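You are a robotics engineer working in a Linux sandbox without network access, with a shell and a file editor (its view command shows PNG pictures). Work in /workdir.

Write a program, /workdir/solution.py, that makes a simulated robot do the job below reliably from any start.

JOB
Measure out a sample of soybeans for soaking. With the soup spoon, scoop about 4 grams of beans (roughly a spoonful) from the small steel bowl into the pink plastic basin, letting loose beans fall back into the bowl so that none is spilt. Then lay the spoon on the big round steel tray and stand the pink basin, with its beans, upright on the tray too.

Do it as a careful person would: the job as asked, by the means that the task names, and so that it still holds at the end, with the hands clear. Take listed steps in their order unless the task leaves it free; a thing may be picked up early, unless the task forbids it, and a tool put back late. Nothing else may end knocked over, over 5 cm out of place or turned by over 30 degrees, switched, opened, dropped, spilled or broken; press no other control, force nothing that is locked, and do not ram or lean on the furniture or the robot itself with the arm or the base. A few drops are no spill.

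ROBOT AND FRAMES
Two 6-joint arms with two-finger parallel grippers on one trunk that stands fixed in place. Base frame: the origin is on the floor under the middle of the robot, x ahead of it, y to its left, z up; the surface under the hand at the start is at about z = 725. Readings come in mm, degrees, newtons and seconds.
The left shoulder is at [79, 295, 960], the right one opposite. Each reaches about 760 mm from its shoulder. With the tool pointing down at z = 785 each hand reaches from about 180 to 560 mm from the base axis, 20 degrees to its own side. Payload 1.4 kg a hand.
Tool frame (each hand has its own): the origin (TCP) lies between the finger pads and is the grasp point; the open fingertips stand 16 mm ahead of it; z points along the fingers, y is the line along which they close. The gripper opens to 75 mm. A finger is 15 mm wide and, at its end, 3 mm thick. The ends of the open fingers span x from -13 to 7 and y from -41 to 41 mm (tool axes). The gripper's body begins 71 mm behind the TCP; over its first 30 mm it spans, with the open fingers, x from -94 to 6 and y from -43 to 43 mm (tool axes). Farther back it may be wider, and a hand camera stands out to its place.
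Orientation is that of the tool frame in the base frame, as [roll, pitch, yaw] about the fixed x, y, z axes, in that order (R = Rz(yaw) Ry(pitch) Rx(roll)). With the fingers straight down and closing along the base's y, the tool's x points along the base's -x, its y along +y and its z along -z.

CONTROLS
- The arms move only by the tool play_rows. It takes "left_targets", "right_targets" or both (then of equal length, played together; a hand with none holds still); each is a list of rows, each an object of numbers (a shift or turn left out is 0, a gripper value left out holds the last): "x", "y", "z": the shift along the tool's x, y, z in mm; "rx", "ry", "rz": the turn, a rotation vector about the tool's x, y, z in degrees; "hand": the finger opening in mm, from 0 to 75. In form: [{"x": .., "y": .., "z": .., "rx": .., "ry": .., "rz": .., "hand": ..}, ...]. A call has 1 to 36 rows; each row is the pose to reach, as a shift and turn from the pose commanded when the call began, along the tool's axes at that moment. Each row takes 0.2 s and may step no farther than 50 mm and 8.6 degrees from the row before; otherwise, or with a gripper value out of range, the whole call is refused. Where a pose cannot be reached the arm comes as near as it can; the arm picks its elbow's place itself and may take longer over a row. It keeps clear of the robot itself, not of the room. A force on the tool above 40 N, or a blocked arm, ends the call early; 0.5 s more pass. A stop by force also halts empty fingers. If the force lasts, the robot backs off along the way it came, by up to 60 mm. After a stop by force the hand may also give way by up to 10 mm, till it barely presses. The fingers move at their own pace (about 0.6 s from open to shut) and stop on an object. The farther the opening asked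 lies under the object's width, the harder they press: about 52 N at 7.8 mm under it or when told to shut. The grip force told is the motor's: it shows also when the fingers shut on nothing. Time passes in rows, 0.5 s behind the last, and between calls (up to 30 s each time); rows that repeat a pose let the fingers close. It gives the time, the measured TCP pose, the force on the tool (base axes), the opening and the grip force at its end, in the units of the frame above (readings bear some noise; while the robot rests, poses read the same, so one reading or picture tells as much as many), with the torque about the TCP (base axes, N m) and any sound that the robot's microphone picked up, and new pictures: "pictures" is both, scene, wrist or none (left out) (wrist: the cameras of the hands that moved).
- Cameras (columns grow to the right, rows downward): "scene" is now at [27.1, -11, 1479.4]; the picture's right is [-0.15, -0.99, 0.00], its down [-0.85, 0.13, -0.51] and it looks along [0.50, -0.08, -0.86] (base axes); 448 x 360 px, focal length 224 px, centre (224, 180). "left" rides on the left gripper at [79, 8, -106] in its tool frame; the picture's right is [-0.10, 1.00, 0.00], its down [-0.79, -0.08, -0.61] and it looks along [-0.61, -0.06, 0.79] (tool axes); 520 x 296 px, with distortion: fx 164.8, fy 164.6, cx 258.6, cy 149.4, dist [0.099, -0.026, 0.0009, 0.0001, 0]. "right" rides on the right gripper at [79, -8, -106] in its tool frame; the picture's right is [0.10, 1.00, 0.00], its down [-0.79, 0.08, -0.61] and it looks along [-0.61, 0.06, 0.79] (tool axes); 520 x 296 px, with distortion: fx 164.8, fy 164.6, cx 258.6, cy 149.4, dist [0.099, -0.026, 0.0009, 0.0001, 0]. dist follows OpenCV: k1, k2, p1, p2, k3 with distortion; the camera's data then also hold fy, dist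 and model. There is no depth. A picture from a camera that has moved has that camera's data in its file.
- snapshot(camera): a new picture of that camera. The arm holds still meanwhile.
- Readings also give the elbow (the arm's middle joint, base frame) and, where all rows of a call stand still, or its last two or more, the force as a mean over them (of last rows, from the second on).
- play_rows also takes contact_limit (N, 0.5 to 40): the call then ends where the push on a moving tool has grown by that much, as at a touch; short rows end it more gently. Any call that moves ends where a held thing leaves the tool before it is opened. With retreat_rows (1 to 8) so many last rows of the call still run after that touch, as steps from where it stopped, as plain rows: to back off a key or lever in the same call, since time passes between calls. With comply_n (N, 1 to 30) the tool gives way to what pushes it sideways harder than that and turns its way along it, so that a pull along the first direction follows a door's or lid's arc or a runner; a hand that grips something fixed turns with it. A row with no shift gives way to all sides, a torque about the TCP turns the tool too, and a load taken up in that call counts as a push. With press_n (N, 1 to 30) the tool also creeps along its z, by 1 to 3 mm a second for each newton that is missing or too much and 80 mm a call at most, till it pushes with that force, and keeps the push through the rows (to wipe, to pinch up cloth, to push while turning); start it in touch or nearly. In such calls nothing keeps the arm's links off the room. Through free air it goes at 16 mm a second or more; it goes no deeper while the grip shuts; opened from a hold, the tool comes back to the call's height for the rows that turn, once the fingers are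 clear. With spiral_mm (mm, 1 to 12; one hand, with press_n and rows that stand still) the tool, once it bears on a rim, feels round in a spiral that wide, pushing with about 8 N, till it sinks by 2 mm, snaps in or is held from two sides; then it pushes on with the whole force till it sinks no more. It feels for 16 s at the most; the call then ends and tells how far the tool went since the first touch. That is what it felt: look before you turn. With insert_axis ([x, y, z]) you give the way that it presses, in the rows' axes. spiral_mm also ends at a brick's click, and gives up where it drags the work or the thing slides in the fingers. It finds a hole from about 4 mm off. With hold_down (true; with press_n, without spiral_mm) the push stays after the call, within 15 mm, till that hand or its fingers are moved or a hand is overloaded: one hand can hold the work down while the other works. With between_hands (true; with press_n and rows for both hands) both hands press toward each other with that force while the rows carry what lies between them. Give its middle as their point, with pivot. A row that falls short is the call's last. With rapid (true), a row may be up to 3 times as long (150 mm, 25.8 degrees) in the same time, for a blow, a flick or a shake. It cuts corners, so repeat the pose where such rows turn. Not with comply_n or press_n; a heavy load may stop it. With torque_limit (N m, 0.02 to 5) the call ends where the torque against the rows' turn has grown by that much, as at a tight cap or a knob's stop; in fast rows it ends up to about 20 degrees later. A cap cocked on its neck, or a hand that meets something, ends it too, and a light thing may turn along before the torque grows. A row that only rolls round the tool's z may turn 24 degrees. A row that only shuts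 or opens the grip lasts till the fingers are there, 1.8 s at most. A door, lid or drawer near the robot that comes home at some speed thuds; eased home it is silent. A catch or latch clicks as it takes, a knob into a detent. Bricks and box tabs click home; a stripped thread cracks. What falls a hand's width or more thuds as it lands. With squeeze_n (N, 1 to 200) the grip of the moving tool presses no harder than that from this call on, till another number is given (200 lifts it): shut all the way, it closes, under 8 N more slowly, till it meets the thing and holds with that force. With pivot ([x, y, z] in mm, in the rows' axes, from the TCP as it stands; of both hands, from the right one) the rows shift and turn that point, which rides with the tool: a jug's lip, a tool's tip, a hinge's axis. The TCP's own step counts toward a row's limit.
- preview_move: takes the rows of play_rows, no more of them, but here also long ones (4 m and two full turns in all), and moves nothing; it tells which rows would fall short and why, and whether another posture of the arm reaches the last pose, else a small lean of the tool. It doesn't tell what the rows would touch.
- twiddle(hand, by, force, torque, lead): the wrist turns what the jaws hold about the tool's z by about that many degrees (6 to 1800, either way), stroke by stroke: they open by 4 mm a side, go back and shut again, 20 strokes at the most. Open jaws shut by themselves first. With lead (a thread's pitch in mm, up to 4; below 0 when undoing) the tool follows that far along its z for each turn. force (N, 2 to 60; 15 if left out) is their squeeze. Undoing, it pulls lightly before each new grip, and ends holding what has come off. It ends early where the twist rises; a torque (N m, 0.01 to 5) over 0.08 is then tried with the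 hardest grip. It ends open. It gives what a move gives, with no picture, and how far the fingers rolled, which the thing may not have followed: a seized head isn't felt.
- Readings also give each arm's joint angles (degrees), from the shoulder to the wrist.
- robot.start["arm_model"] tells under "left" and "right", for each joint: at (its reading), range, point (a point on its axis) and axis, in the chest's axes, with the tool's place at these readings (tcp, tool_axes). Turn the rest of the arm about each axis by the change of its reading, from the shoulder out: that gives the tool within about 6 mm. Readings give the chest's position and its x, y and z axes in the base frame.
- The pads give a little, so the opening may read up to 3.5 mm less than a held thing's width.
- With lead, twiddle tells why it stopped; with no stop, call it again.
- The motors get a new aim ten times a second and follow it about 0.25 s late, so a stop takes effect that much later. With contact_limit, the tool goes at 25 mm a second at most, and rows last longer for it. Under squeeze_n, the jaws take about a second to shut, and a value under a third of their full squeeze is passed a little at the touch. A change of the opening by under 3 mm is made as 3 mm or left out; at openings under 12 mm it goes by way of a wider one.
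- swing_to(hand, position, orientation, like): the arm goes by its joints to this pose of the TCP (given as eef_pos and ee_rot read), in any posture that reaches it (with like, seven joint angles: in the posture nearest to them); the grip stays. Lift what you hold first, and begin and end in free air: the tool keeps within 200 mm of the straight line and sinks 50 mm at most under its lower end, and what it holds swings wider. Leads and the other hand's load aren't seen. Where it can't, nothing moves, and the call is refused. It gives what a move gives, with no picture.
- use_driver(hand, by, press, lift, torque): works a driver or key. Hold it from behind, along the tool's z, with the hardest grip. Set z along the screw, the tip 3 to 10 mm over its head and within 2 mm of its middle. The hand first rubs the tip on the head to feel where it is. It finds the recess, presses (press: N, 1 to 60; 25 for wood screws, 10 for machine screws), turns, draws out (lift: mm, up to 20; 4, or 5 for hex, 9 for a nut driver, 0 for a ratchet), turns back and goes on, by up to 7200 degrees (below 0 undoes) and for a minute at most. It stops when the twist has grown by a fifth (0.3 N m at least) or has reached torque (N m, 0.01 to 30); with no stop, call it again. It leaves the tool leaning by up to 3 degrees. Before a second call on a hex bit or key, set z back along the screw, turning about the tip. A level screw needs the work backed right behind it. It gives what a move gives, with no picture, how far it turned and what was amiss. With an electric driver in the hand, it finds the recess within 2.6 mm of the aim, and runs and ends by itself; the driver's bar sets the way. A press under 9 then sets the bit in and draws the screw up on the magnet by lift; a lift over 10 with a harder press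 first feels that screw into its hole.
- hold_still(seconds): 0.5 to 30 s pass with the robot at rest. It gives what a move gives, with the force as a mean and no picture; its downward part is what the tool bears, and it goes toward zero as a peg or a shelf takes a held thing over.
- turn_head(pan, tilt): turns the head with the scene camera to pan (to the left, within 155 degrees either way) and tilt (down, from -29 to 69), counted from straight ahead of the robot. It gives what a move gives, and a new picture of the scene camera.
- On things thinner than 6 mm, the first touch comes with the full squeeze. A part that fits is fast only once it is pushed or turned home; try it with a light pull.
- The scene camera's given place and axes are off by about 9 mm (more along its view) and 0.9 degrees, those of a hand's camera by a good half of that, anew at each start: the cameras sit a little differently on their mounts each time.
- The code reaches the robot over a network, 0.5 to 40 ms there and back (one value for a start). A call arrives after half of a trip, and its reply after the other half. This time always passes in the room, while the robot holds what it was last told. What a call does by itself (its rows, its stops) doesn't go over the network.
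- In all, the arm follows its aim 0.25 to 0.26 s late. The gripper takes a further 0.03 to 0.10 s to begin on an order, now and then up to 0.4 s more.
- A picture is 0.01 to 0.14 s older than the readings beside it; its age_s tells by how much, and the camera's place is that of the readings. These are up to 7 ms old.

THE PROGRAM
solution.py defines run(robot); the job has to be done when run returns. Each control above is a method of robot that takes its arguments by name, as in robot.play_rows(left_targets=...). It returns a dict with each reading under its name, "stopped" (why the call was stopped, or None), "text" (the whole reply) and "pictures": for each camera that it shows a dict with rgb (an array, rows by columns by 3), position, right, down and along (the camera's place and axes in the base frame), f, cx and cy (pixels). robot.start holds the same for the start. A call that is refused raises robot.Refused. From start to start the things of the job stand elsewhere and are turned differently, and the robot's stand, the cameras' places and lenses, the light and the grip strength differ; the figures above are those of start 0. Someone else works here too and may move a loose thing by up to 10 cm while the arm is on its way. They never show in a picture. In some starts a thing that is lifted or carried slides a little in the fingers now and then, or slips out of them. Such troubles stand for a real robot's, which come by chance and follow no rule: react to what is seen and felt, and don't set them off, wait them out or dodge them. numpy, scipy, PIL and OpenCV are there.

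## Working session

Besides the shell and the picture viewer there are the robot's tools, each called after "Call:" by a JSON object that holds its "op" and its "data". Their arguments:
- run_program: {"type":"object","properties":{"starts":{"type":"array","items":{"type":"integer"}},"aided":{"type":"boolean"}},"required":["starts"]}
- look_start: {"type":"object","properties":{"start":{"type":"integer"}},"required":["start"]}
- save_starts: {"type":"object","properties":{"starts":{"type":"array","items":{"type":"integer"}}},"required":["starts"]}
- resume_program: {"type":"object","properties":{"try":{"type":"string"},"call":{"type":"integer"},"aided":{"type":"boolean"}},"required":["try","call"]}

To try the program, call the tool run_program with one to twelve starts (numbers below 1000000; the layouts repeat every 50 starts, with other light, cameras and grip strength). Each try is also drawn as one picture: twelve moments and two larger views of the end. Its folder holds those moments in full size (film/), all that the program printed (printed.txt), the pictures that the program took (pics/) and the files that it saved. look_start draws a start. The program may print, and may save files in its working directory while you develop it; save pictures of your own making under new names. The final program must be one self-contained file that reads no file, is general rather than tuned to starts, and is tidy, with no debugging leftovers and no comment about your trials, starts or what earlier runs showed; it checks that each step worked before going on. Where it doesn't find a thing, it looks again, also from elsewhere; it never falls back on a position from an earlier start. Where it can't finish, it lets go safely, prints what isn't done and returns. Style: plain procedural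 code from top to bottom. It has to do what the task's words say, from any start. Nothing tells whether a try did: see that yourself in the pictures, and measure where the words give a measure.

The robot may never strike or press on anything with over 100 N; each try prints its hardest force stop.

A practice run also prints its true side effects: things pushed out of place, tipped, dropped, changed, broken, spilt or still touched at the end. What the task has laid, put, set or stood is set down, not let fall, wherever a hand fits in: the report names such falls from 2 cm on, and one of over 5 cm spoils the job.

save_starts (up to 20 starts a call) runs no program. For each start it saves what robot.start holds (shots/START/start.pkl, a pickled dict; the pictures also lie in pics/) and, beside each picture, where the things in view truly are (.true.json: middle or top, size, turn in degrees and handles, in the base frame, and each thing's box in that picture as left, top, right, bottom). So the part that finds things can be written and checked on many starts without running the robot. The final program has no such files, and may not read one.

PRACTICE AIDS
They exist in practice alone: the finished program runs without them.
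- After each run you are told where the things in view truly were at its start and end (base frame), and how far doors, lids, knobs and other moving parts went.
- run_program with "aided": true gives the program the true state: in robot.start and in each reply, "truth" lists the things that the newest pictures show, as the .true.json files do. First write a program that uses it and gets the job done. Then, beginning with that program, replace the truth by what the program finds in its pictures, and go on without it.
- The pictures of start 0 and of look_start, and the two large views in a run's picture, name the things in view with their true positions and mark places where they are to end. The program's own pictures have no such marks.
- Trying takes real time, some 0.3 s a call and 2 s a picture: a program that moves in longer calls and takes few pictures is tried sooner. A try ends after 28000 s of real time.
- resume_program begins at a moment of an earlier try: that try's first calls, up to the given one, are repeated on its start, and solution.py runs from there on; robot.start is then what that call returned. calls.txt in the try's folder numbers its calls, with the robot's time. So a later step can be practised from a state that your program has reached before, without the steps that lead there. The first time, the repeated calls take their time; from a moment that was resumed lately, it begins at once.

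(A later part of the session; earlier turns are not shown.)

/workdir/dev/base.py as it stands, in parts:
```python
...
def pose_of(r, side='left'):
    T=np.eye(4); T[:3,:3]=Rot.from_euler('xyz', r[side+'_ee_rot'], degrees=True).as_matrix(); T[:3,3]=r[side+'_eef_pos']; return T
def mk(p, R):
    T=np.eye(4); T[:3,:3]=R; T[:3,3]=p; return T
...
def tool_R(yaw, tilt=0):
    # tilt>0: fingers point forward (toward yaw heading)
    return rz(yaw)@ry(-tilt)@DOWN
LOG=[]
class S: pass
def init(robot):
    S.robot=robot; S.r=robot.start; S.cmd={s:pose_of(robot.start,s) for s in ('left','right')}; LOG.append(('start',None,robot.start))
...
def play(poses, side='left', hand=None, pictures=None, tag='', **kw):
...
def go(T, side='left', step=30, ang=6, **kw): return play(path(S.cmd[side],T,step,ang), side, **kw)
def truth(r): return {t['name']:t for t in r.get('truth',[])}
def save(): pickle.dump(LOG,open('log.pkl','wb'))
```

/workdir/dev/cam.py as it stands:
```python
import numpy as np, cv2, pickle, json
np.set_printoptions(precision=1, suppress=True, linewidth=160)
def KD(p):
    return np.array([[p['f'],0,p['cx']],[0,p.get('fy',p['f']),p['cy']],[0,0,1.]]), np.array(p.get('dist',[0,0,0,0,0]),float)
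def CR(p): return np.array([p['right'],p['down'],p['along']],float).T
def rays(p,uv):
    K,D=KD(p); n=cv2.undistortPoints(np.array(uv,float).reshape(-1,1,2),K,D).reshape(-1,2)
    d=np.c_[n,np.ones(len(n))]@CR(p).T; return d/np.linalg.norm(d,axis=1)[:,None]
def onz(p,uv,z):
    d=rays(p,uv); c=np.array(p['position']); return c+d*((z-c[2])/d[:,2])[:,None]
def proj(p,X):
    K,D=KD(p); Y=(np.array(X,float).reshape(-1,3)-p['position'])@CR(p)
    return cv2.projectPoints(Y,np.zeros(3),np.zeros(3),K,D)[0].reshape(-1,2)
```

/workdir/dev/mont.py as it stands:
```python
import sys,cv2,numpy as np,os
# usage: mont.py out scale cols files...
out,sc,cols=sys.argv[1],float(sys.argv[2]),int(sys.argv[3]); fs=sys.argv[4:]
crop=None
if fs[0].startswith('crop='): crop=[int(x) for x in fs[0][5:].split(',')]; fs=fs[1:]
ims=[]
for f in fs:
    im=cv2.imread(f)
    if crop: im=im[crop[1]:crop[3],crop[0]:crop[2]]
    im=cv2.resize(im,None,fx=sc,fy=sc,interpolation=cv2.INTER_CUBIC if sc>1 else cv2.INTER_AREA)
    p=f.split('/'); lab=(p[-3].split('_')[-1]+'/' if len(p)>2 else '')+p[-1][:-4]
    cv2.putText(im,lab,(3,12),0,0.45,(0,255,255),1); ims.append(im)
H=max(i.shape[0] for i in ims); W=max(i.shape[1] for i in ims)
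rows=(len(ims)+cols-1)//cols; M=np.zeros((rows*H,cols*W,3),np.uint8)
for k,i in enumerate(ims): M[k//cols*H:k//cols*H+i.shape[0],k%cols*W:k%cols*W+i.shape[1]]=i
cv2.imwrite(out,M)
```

Call:
{"op": "run_program", "data": {"starts": [18], "aided": true}}

```text
start 18: the program ran to its end; ended at 22 s after 15 calls; force stops 0; side effects: none; picture: runs/007_start18/film.png
truly, at the start (base frame, mm): soup spoon middle [432.0, 305.0, 731.0], turned -5.0 degrees; steel bowl middle [520.0, 100.0, 755.0], turned 90.0 degrees; plastic basin middle [612.0, 327.0, 751.0], turned 174.0 degrees; round tray middle [460.0, -128.0, 735.0], turned 90.0 degrees
truly, at the end (base frame, mm): soup spoon middle [458.0, 221.0, 731.0], turned -2.0 degrees; steel bowl middle [520.0, 100.0, 755.0], turned 90.0 degrees; plastic basin middle [612.0, 327.0, 751.0], turned 174.0 degrees; round tray middle [460.0, -128.0, 735.0], turned 90.0 degrees; tea cup middle [502.0, -569.0, 781.0], turned 90.0 degrees; tea cup middle [508.0, -645.0, 781.0], turned 90.0 degrees; tea tray middle [615.0, -500.0, 742.0], turned 87.0 degrees; tea cup middle [573.0, -648.0, 781.0], turned 90.0 degrees
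[1] park t=3.1 cmd=[ 260. -420. 1000.] err=[-0.6 -2.4 -2.5] rot=[-0.4  0.1  0.1] F=[-4.2, 3.5, -3.2] w=74.9 stop=None
[2] above t=6.7 cmd=[434.6 334.9 900. ] err=[-1.1 -1.7  2. ] rot=[ 0.4 -0.5 -0.7] F=[-2.6, -2.1, 0.5] w=74.9 stop=None
[3] above t=8.0 cmd=[434.6 334.9 800. ] err=[ 1.7 -1.   4.4] rot=[ 0.5 -0.8 -0.6] F=[0.6, 0.1, 1.6] w=40.2 stop=None
[4] above t=9.3 cmd=[434.6 334.9 765. ] err=[ 2.1 -0.6  4.7] rot=[ 0.4 -0.6 -0.6] F=[-0.8, -0.7, 1.8] w=40.2 stop=None
[5] down t=10.0 cmd=[434.6 334.9 755. ] err=[ 2.5 -0.6  4.6] rot=[ 0.4 -0.6 -0.6] F=[0.0, 0.5, 2.1] w=40.2 stop=None
[6] down t=10.7 cmd=[434.6 334.9 750. ] err=[ 2.4 -0.4  3.9] rot=[ 0.5 -0.5 -0.6] F=[-0.2, -0.4, 1.1] w=40.2 stop=None
[7] down t=11.4 cmd=[434.6 334.9 745. ] err=[ 2.4 -0.1  5. ] rot=[ 0.4 -0.6 -0.6] F=[-0.7, -0.6, 1.4] w=40.2 stop=None
[8] down t=12.2 cmd=[434.6 334.9 740. ] err=[ 2.7 -0.3  5.1] rot=[ 0.4 -0.5 -0.6] F=[-1.6, -0.9, 3.1] w=40.2 stop=None
[9] down t=12.9 cmd=[434.6 334.9 735. ] err=[ 3.1 -0.2  9.9] rot=[ 0.4 -0.6 -0.6] F=[-3.2, -0.6, 4.0] w=40.2 stop=None
[10] down t=13.6 cmd=[434.6 334.9 730. ] err=[ 3.1 -0.5 14.7] rot=[ 0.3 -0.6 -0.6] F=[-2.6, 0.3, 6.9] w=40.2 stop=None
[11] down t=14.3 cmd=[434.6 334.9 725. ] err=[ 3.3 -0.6 19.7] rot=[-0.8 -0.8  0. ] F=[-3.4, -0.2, 9.1] w=40.2 stop=None
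[12] down t=15.1 cmd=[434.6 334.9 720. ] err=[ 3.3 -0.4 24.4] rot=[-1.1 -0.8  0.2] F=[-4.1, 0.8, 9.3] w=40.2 stop=None
[13] shut t=16.8 cmd=[434.6 334.9 720. ] err=[-7.1  1.8 23.4] rot=[-1.8  1.9  0.8] F=[-5.5, 3.9, 11.5] w=0.0 stop=None
   spoon {'name': 'soup spoon', 'centre': [458.0, 221.0, 731.0], 'size': [40.0, 135.0, 13.0], 'yaw': -2.0, 'tilt': 0, 'foot_top_z': [725.0, 738.0]}
[14] lift t=18.9 cmd=[434.6 334.9 800. ] err=[-3.3 -1.1 -6.6] rot=[-0.8  0.5 -0.1] F=[3.8, 2.7, -3.7] w=0.0 stop=None
   spoon {'name': 'soup spoon', 'centre': [458.0, 221.0, 731.0], 'size': [40.0, 135.0, 13.0], 'yaw': -2.0, 'tilt': 0, 'foot_top_z': [725.0, 738.0]}
[15] show t=21.6 cmd=[380.  60. 950.] err=[ 1.4  0.9 -5. ] rot=[ 0.2  0.6 -0.1] F=[5.0, -1.3, -1.0] w=0.0 stop=None
   spoon {'name': 'soup spoon', 'centre': [458.0, 221.0, 731.0], 'size': [40.0, 135.0, 13.0], 'yaw': -2.0, 'tilt': 0, 'foot_top_z': [725.0, 738.0]}
```

```bash
cd /workdir; R=$(ls -d runs/* | tail -1); echo $R; head -c 1200 $R/printed.txt; python3 dev/mont.py dev/v.png 1.2 3 $(ls $R/pics/*left.png | tail -n +2)
```

```text
runs/007_start18
[1] park t=3.1 cmd=[ 260. -420. 1000.] err=[-0.6 -2.4 -2.5] rot=[-0.4  0.1  0.1] F=[-4.2, 3.5, -3.2] w=74.9 stop=None
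[2] above t=6.7 cmd=[434.6 334.9 900. ] err=[-1.1 -1.7  2. ] rot=[ 0.4 -0.5 -0.7] F=[-2.6, -2.1, 0.5] w=74.9 stop=None
[3] above t=8.0 cmd=[434.6 334.9 800. ] err=[ 1.7 -1.   4.4] rot=[ 0.5 -0.8 -0.6] F=[0.6, 0.1, 1.6] w=40.2 stop=None
[4] above t=9.3 cmd=[434.6 334.9 765. ] err=[ 2.1 -0.6  4.7] rot=[ 0.4 -0.6 -0.6] F=[-0.8, -0.7, 1.8] w=40.2 stop=None
[5] down t=10.0 cmd=[434.6 334.9 755. ] err=[ 2.5 -0.6  4.6] rot=[ 0.4 -0.6 -0.6] F=[0.0, 0.5, 2.1] w=40.2 stop=None
[6] down t=10.7 cmd=[434.6 334.9 750. ] err=[ 2.4 -0.4  3.9] rot=[ 0.5 -0.5 -0.6] F=[-0.2, -0.4, 1.1] w=40.2 stop=None
[7] down t=11.4 cmd=[434.6 334.9 745. ] err=[ 2.4 -0.1  5. ] rot=[ 0.4 -0.6 -0.6] F=[-0.7, -0.6, 1.4] w=40.2 stop=None
[8] down t=12.2 cmd=[434.6 334.9 740. ] err=[ 2.7 -0.3  5.1] rot=[ 0.4 -0.5 -0.6] F=[-1.6, -0.9, 3.1] w=40.2 stop=None
[9] down t=12.9 cmd=[434.6 334.9 735. ] err=[ 3.1 -0.2  9.9] rot=[ 0.4 -0.6 -0.6] F=[-3.2, -0.6, 4.0] w=40.2 stop=None
[10] down t=13.6 cmd=[434.6 334.9 730. ] err=[ 3.1 -0.5 14.7] rot=[ 0.3 -0.6 -0.6] F=[-2.6, 0.3, 6.9] w=40.2 stop=None
[11] down t=14.
```

View /workdir/dev/v.png

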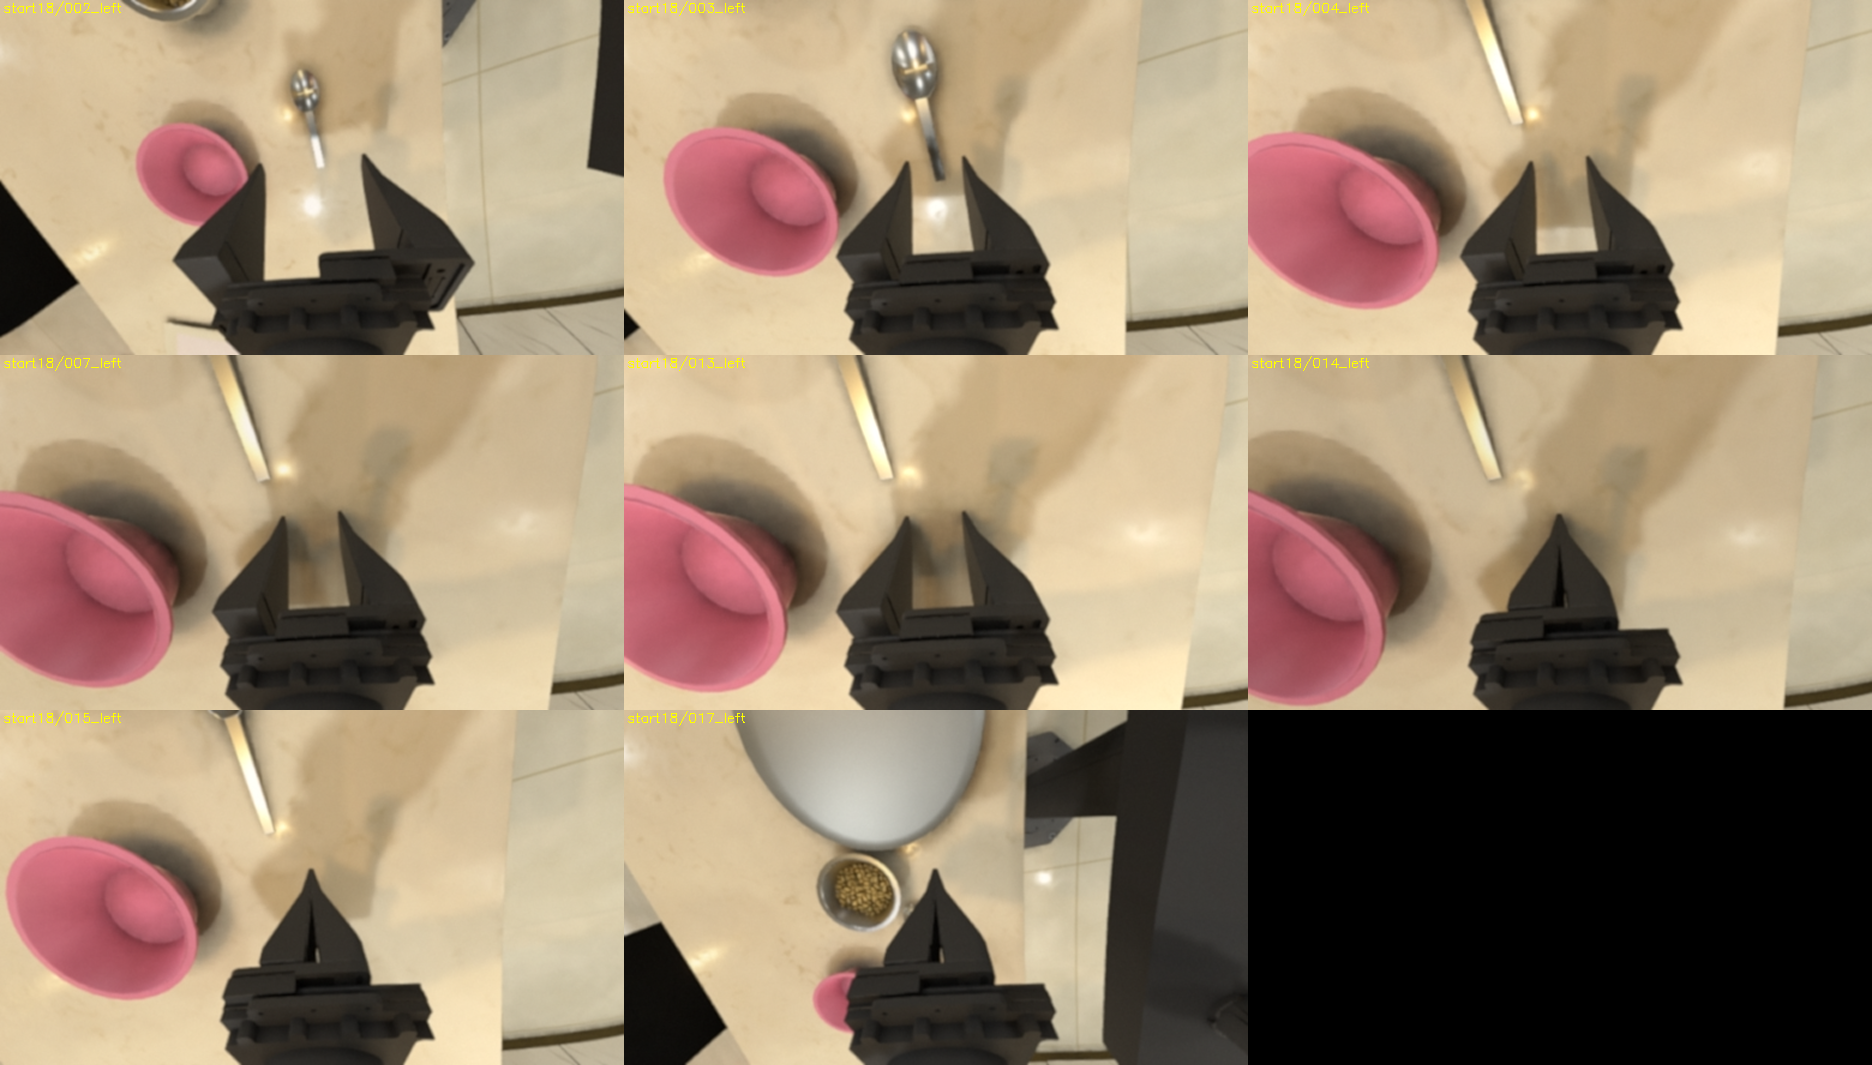

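```bash
cd /workdir; cat > dev/t4.py <<'E'
import time
def unit(a): return np.array([np.cos(np.radians(a)),np.sin(np.radians(a)),0])
def sp(r):
    t=truth(r).get('soup spoon'); print('   spoon',t, time.time()%10000)
def run(robot):
    init(robot); print(robot.start.keys(), time.time()%10000)
    T=truth(robot.start); s=T['soup spoon']; h=s['yaw']-90; c=np.array(s['centre'])
    g=c-unit(h)*30; R=tool_R(h+180,-20)
    go(mk([g[0],g[1],800],R),tag='above',pictures='wrist',hand=40)
    go(mk([g[0],g[1],750],R),tag='above',pictures='wrist',step=10)
    go(mk([g[0],g[1],733],R),tag='down',pictures='wrist',step=5)
    r=play([S.cmd['left']]*5,hand=0,pictures='wrist',tag='shut'); sp(r)
    r=go(mk([g[0],g[1],800],R),tag='lift',pictures='wrist',step=10); sp(r)
    r=go(mk([380,60,950],tool_R(90,-20)),tag='show',pictures='both'); sp(r)
    r=go(mk([400,40,900],tool_R(90,-20)),tag='show',pictures='wrist'); sp(r)
    c=np.array(truth(r)['soup spoon']['centre'])
    # right camera level with the spoon, looking from the robot's side
    for k,(tilt,off) in enumerate(((35,(-95,-35,12)),(35,(-70,-35,0)))):
        R=tool_R(-25,tilt); cam=c+off
        p=cam-R@np.array([79,-8,-106])
        if k==0: go(mk(p+[0,-150,0],R),side='right',tag='pre',hand=0)
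        r=go(mk(p+[0,-60,0],R),side='right',tag='obs',pictures='both'); sp(r)
    save()
E
cat dev/base.py dev/kin.py dev/t4.py > solution.py
```

```text
(no output)
```

Call:
{"op": "resume_program", "data": {"try": "runs/007_start18", "call": 4, "aided": true}}

```text
start 18: the program ran to its end; ended at 25 s after 10 calls; force stops 0; side effects: spoon is still touched; picture: runs/008_start18/film.png
truly, at the start (base frame, mm): soup spoon middle [432.0, 305.0, 731.0], turned -5.0 degrees; steel bowl middle [520.0, 100.0, 755.0], turned 90.0 degrees; plastic basin middle [612.0, 327.0, 751.0], turned 174.0 degrees; round tray middle [460.0, -128.0, 735.0], turned 90.0 degrees
truly, at the end (base frame, mm): soup spoon middle [393.0, 9.0, 887.0], turned -5.0 degrees; steel bowl middle [520.0, 100.0, 755.0], turned 90.0 degrees; plastic basin middle [612.0, 327.0, 751.0], turned 174.0 degrees; round tray middle [460.0, -128.0, 735.0], turned 90.0 degrees; tea tray middle [615.0, -500.0, 742.0], turned 87.0 degrees; tea cup middle [502.0, -569.0, 781.0], turned 90.0 degrees
e', 'left_joint angles', 'left_elbow', 'right_eef_pos', 'right_ee_rot', 'right_wrist_force', 'right_moment', 'right_grip_width', 'right_gripper_force', 'right_joint angles', 'right_elbow', "left joints allow a turn about the tool's z of", 'chest position', 'chest axes', 'head pan, tilt', 'truth', 'pictures', 'arm_model']) 4581.700541496277
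[1] above t=10.6 cmd=[459. 251. 800.] err=[ -3.8   1.6 -10.1] rot=[-0.3  1.5  0.3] F=[4.1, 1.6, -3.2] w=40.2 stop=None
[2] above t=12.2 cmd=[459. 251. 750.] err=[1.9 2.4 0.4] rot=[-0.  -0.3  0.4] F=[0.0, 0.4, 2.9] w=40.2 stop=None
[3] down t=13.5 cmd=[459. 251. 733.] err=[ 1.1  2.5 11.2] rot=[-0.4  0.1  0.6] F=[-4.6, 1.0, 8.4] w=40.2 stop=None
[4] shut t=15.4 cmd=[459. 251. 733.] err=[-2.3  1.2 10.7] rot=[-1.4  1.2  0.7] F=[-3.0, 0.8, 7.0] w=10.9 stop=None
   spoon {'name': 'soup spoon', 'centre': [449.0, 219.0, 732.0], 'size': [40.0, 135.0, 13.0], 'yaw': -7.0, 'tilt': 3, 'foot_top_z': [724.0, 740.0]} 4610.023085832596
[5] lift t=17.4 cmd=[459. 251. 800.] err=[ -5.    0.7 -10. ] rot=[-1.   1.4  0.5] F=[1.5, 0.4, -2.7] w=10.9 stop=None
   spoon {'name': 'soup spoon', 'centre': [446.0, 218.0, 777.0], 'size': [40.0, 135.0, 13.0], 'yaw': -7.0, 'tilt': 3, 'foot_top_z': [769.0, 784.0]} 4618.732214927673
[6] show t=19.7 cmd=[380.  60. 950.] err=[ 1.7  3.4 -8.4] rot=[-0.2  1.2  0.4] F=[3.5, -0.9, -1.1] w=10.9 stop=None
   spoon {'name': 'soup spoon', 'centre': [374.0, 29.0, 929.0], 'size': [40.0, 135.0, 13.0], 'yaw': -5.0, 'tilt': 3, 'foot_top_z': [920.0, 937.0]} 4629.915604829788
[7] show t=20.6 cmd=[400.  40. 900.] err=[ 0.3  2.9 -0.2] rot=[-0.4  0.7  0.3] F=[-5.7, 3.1, -0.6] w=10.9 stop=None
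   spoon {'name': 'soup spoon', 'centre': [393.0, 9.0, 887.0], 'size': [40.0, 135.0, 13.0], 'yaw': -5.0, 'tilt': 4, 'foot_top_z': [879.0, 896.0]} 4634.964472532272
[8] pre t=23.1 cmd=[ 415.1 -221.8  857.5] err=[-2.   2.6  5. ] rot=[0.8 0.  0.2] F=[-3.9, -1.8, 1.0] w=0.0 stop=None
[9] obs t=24.2 cmd=[ 415.1 -131.8  857.5] err=[-0.3  4.2  4.2] rot=[ 1.  -0.   0.3] F=[-6.2, -6.6, 0.1] w=0.0 stop=None
   spoon {'name': 'soup spoon', 'centre': [393.0, 9.0, 887.0], 'size': [40.0, 135.0, 13.0], 'yaw': -5.0, 'tilt': 4, 'foot_top_z': [879.0, 896.0]} 4652.533194303513
[10] obs t=25.0 cmd=[ 440.1 -131.8  845.5] err=[-2.7  3.6  4.5] rot=[ 0.4  0.  -0.1] F=[-5.3, -1.8, 1.5] w=0.0 stop=None
   spoon {'name': 'soup spoon', 'centre': [393.0, 9.0, 887.0], 'size': [40.0, 135.0, 13.0], 'yaw': -5.0, 'tilt': 4, 'foot_top_z': [879.0, 896.0]} 4657.262988805771
```

```bash
cd /workdir; R=$(ls -d runs/* | tail -1); echo $R; head -c 600 $R/printed.txt; python3 dev/mont.py dev/v.png 1.2 3 $(ls $R/pics/*.png | tail -n 12)
```

```text
runs/008_start18
dict_keys(['stopped', 'text', 'time_s', 'left_eef_pos', 'left_ee_rot', 'left_wrist_force', 'left_moment', 'left_grip_width', 'left_gripper_force', 'left_joint angles', 'left_elbow', 'right_eef_pos', 'right_ee_rot', 'right_wrist_force', 'right_moment', 'right_grip_width', 'right_gripper_force', 'right_joint angles', 'right_elbow', "left joints allow a turn about the tool's z of", 'chest position', 'chest axes', 'head pan, tilt', 'truth', 'pictures', 'arm_model']) 4581.700541496277
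[1] above t=10.6 cmd=[459. 251. 800.] err=[ -3.8   1.6 -10.1] rot=[-0.3  1.5  0.3] F=[4.1, 1.6, -3.2] w=40.2 stop=N
```

View /workdir/dev/v.png

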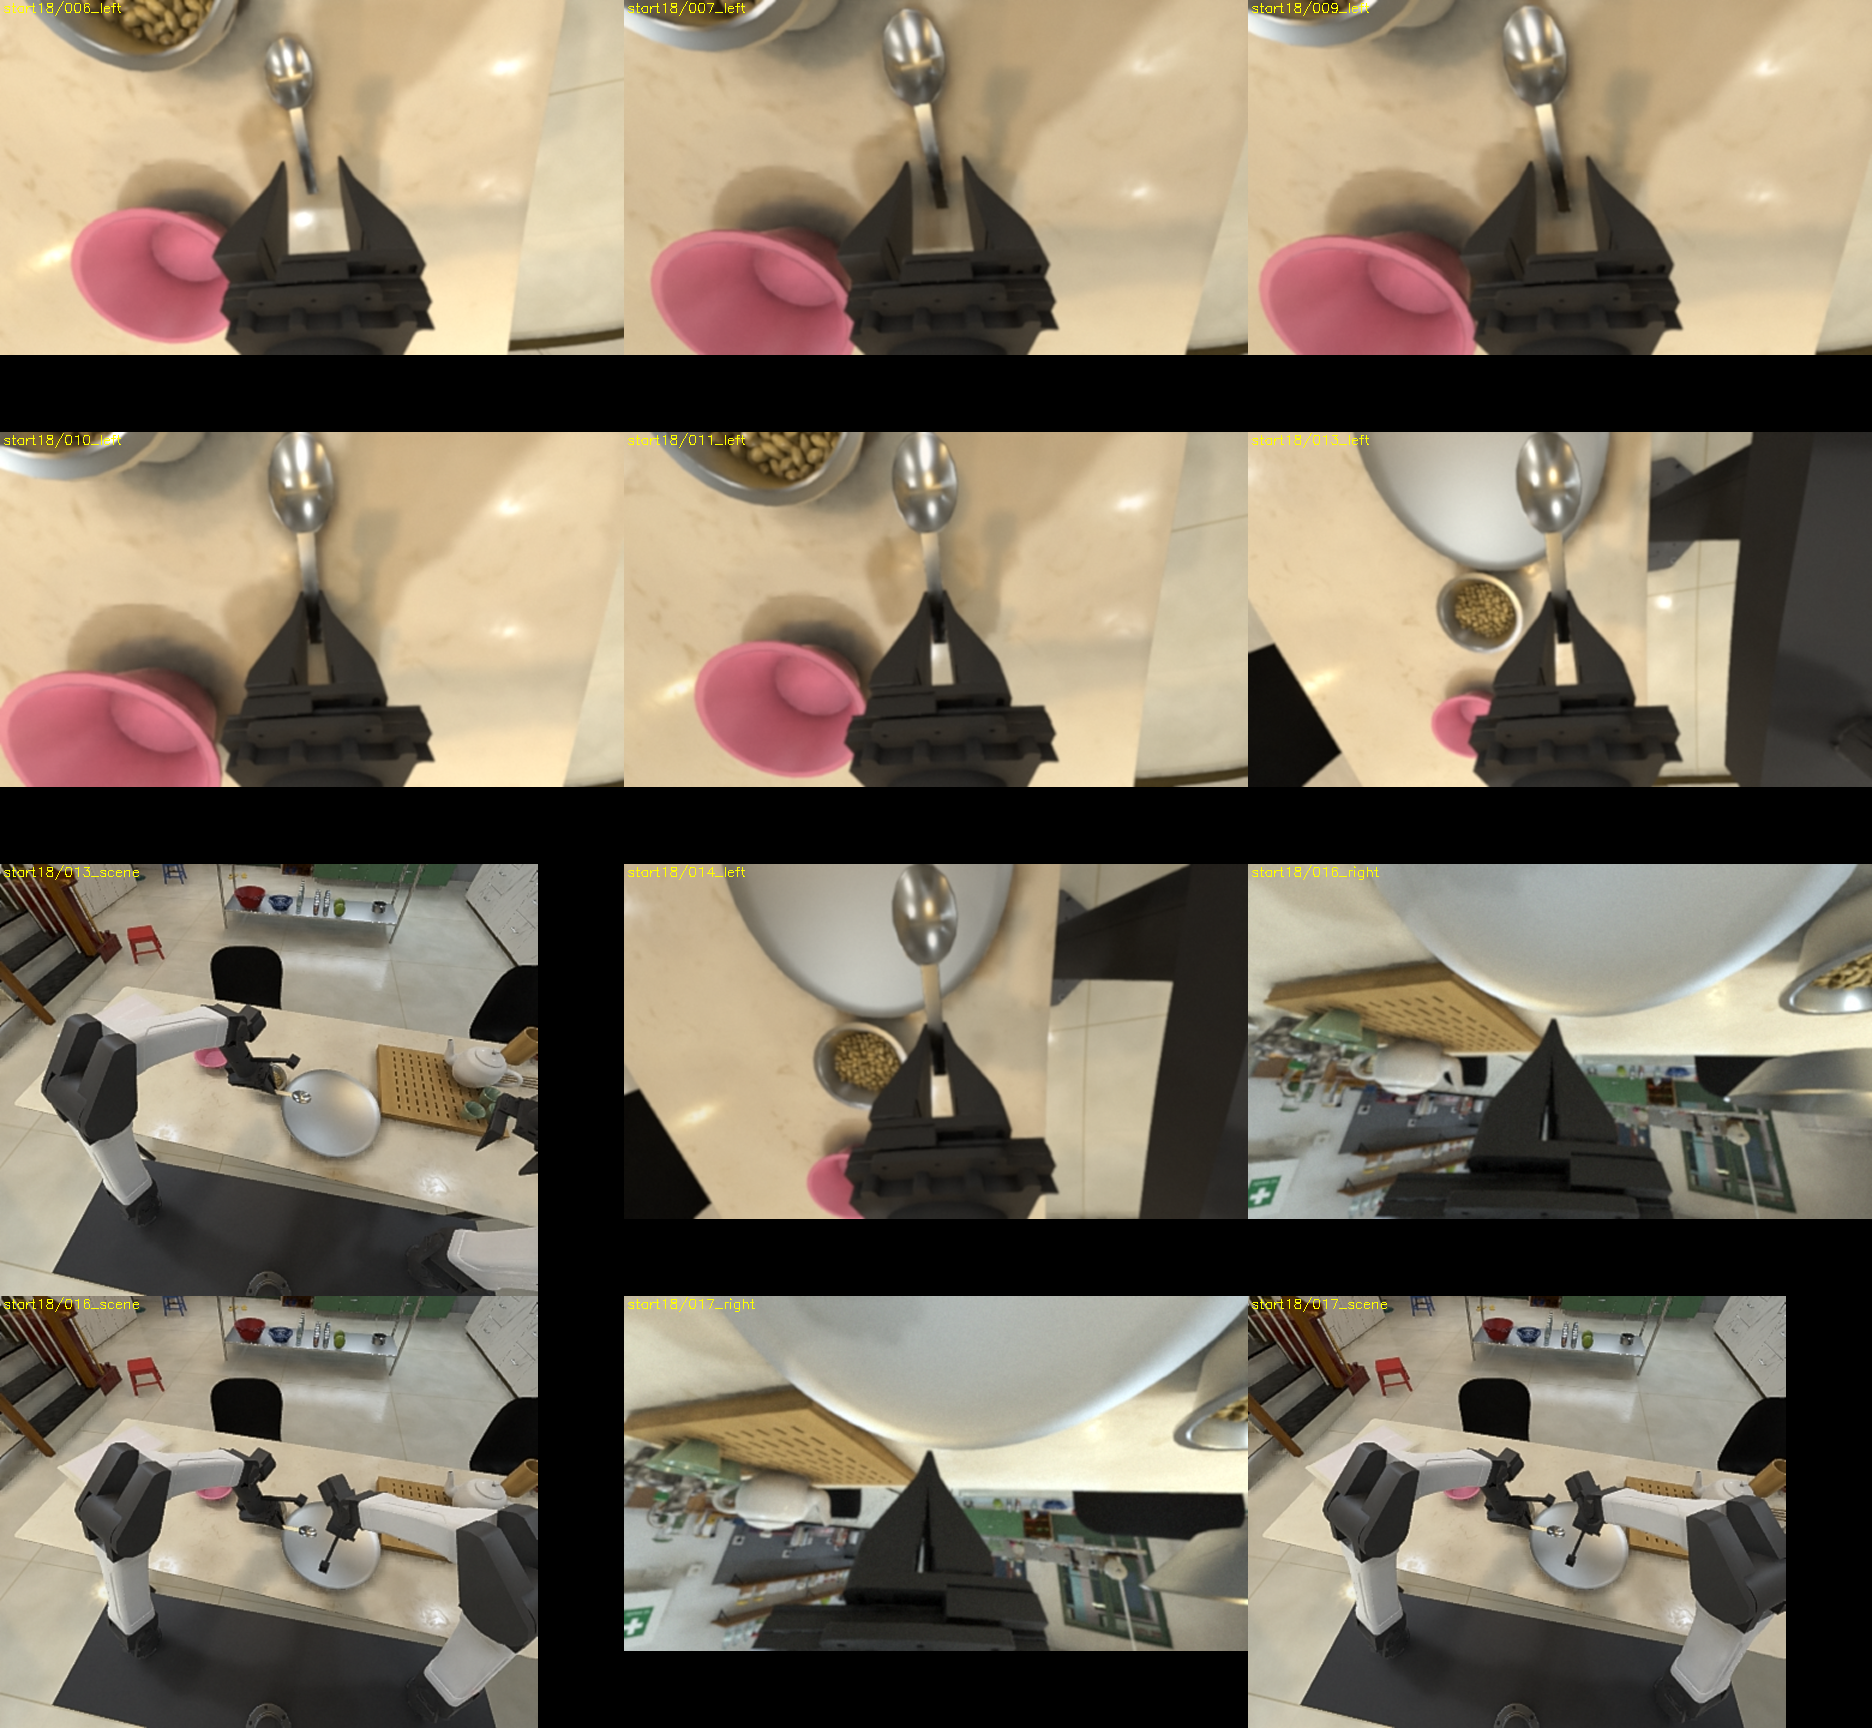

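```bash
cd /workdir; cat >> dev/base.py <<'E'
import time
def unit(a): return np.array([np.cos(np.radians(a)),np.sin(np.radians(a)),0])
def swing(T,side='left',tag='swing',like=None):
    a={} if like is None else dict(like=[float(x) for x in np.insert(like,2,0)])
    r=S.robot.swing_to(hand=side,position=[float(x) for x in T[:3,3]],orientation=[float(x) for x in Rot.from_matrix(T[:3,:3]).as_euler('xyz',degrees=True)],**a)
    S.r=r; S.cmd[side]=T.copy(); LOG.append((tag,T.copy(),r)); M=pose_of(r,side)
    print(f"[{len(LOG)-1}] {tag} t={r['time_s']} cmd={T[:3,3]} err={M[:3,3]-T[:3,3]} stop={r['stopped']}"); return r
def snap(c,tag='snap'):
    r=S.robot.snapshot(camera=c); LOG.append((tag,None,r)); return r
E
cat > dev/t5.py <<'E'
def run(robot):
    init(robot); t0=time.time()
    c=np.array([393,9,887.])
    for k,(yaw,cam) in enumerate(((-35,(305,-40,892)),(-30,(280,-15,890)))):
        R=tool_R(yaw,35); p=np.array(cam)-R@np.array([79,-8,-106])
        if k==0: swing(mk(p+[0,-120,0],R),side='right')
        r=go(mk(p,R),side='right',tag='obs',pictures='wrist',hand=0)
    # side view of the bowl
    R=tool_R(35,30); p=np.array([400,-30,805.])-R@np.array([79,-8,-106])
    swing(mk([330,330,950],tool_R(90,-20)))
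    go(mk(p+[-30,-40,60],tool_R(0,30)),side='right',tag='b')
    go(mk(p+[0,-30,0],tool_R(10,30)),side='right',tag='b',pictures='wrist')
    go(mk([510,60,840],tool_R(40,10)),side='right',tag='b',pictures='wrist',hand=75)
    print(time.time()-t0)
    save()
E
cat dev/base.py dev/kin.py dev/t5.py > solution.py
```

```text
(no output)
```

Call:
{"op": "resume_program", "data": {"try": "runs/008_start18", "call": 11, "aided": true}}

```text
start 18: the program ran to its end; ended at 30 s after 7 calls; force stops 0; side effects: spoon is still touched; picture: runs/009_start18/film.png
truly, at the start (base frame, mm): soup spoon middle [432.0, 305.0, 731.0], turned -5.0 degrees; steel bowl middle [520.0, 100.0, 755.0], turned 90.0 degrees; plastic basin middle [612.0, 327.0, 751.0], turned 174.0 degrees; round tray middle [460.0, -128.0, 735.0], turned 90.0 degrees
truly, at the end (base frame, mm): soup spoon middle [324.0, 299.0, 933.0], turned -6.0 degrees; steel bowl middle [520.0, 100.0, 755.0], turned 90.0 degrees; plastic basin middle [612.0, 327.0, 751.0], turned 174.0 degrees; round tray middle [460.0, -128.0, 735.0], turned 90.0 degrees
[1] swing t=21.9 cmd=[ 412.4 -225.4  850.5] err=[3.  1.7 4.7] stop=None
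[2] obs t=23.2 cmd=[ 412.4 -105.4  850.5] err=[-2.4 -8.5  0.4] rot=[0.2 0.1 0.3] F=[-4.7, -4.9, 0.1] w=0.0 stop=None
[3] obs t=23.9 cmd=[392.7 -70.8 848.5] err=[ 17.3 -43.1   2.5] rot=[ 0.2  0.1 -4.7] F=[-2.2, -3.4, -0.5] w=0.0 stop=None
[4] swing t=25.2 cmd=[330. 330. 950.] err=[ 2.3  1.9 -2.9] stop=None
[5] b t=27.0 cmd=[464.9   6.2 812.7] err=[ 23.7 -48.3   4.3] rot=[-0.1 -0.2 -5. ] F=[-6.3, -3.8, 0.1] w=0.0 stop=None
[6] b t=28.2 cmd=[494.9  16.2 752.7] err=[ 25.4 -50.1   6.5] rot=[ 0.1 -0.1 -4.8] F=[1.2, 2.4, 0.2] w=0.0 stop=None
[7] b t=29.7 cmd=[510.  60. 840.] err=[ 24.9 -70.2 -28. ] rot=[  2.9  -7.4 -15.9] F=[-8.4, -5.4, 0.3] w=74.9 stop=None
21.818617343902588
```

```bash
cd /workdir; R=$(ls -d runs/* | tail -1); echo $R; python3 dev/mont.py dev/v.png 1.5 2 $(ls $R/pics/*right.png | tail -n 4)
```

```text
runs/009_start18
```

View /workdir/dev/v.png

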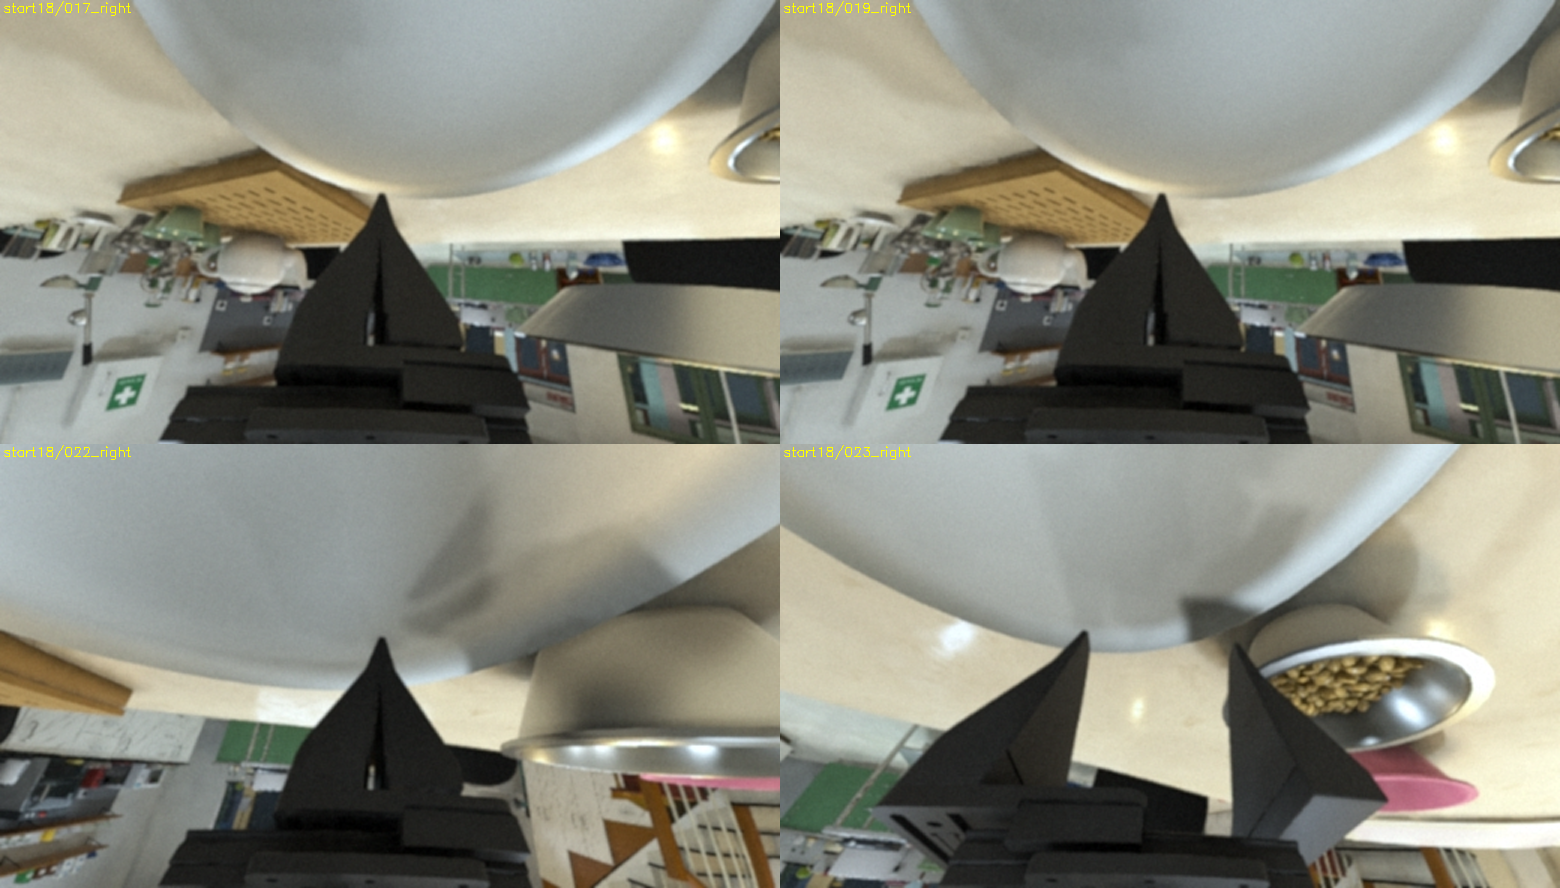

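```bash
cd /workdir; cat > dev/a3.py <<'E'
from cam import *
L=pickle.load(open('runs/009_start18/log.pkl','rb'))
p=L[2][2]['pictures']['right']; print(p['position'],p['f'])
c=np.array([393,9,887.]); d=np.array([-0.087,-0.996,0]); n=np.array([0.996,-0.087,0])
for uv in ([512,335],[572,288],[680,285],[780,290],[780,368],[640,352]):
    r=rays(p,[np.array(uv)/1.5])[0]; X=p['position']+r*((c-p['position'])@n)/(r@n); print(uv,round((X-c)@d,1),round(X[2]-c[2],1))
fs=[]
for s in range(40):
    d=pickle.load(open(f'shots/{s}/start.pkl','rb'))['pictures']; fs.append([d['left']['f'],d['scene']['f'],d['left']['cx'],d['left']['cy'],d['left']['dist'][0]*100])
print(np.min(fs,0),np.max(fs,0))
L=pickle.load(open('runs/008_start18/log.pkl','rb'))
a=L[5][2]['pictures']['left']['rgb'][0:190,210:310]; b=L[3][2]['pictures']['left']['rgb'][0:190,210:310]
L=pickle.load(open('runs/005_start0/log.pkl','rb'))
e=L[2][2]['pictures']['left']['rgb'][15:205,190:350]
cv2.imwrite('dev/v.png',cv2.resize(np.hstack([a,b,e])[:,:,::-1],None,fx=4.5,fy=4.5,interpolation=cv2.INTER_CUBIC))
print(L[2][2]['pictures']['left']['position'])
E
python3 dev/a3.py
```

```text
[300.9 -49.5 892.7] 164.8
[512, 335] 67.6 11.9
[572, 288] 52.0 -1.6
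[680, 285] 32.0 -3.2
[780, 290] 17.3 -2.5
[780, 368] 21.0 12.6
[640, 352] 41.8 12.2
[164.8 168.3 258.6 149.4   9.9] [164.8 232.1 258.6 149.4   9.9]
[372.9  81.3 944.6]
```

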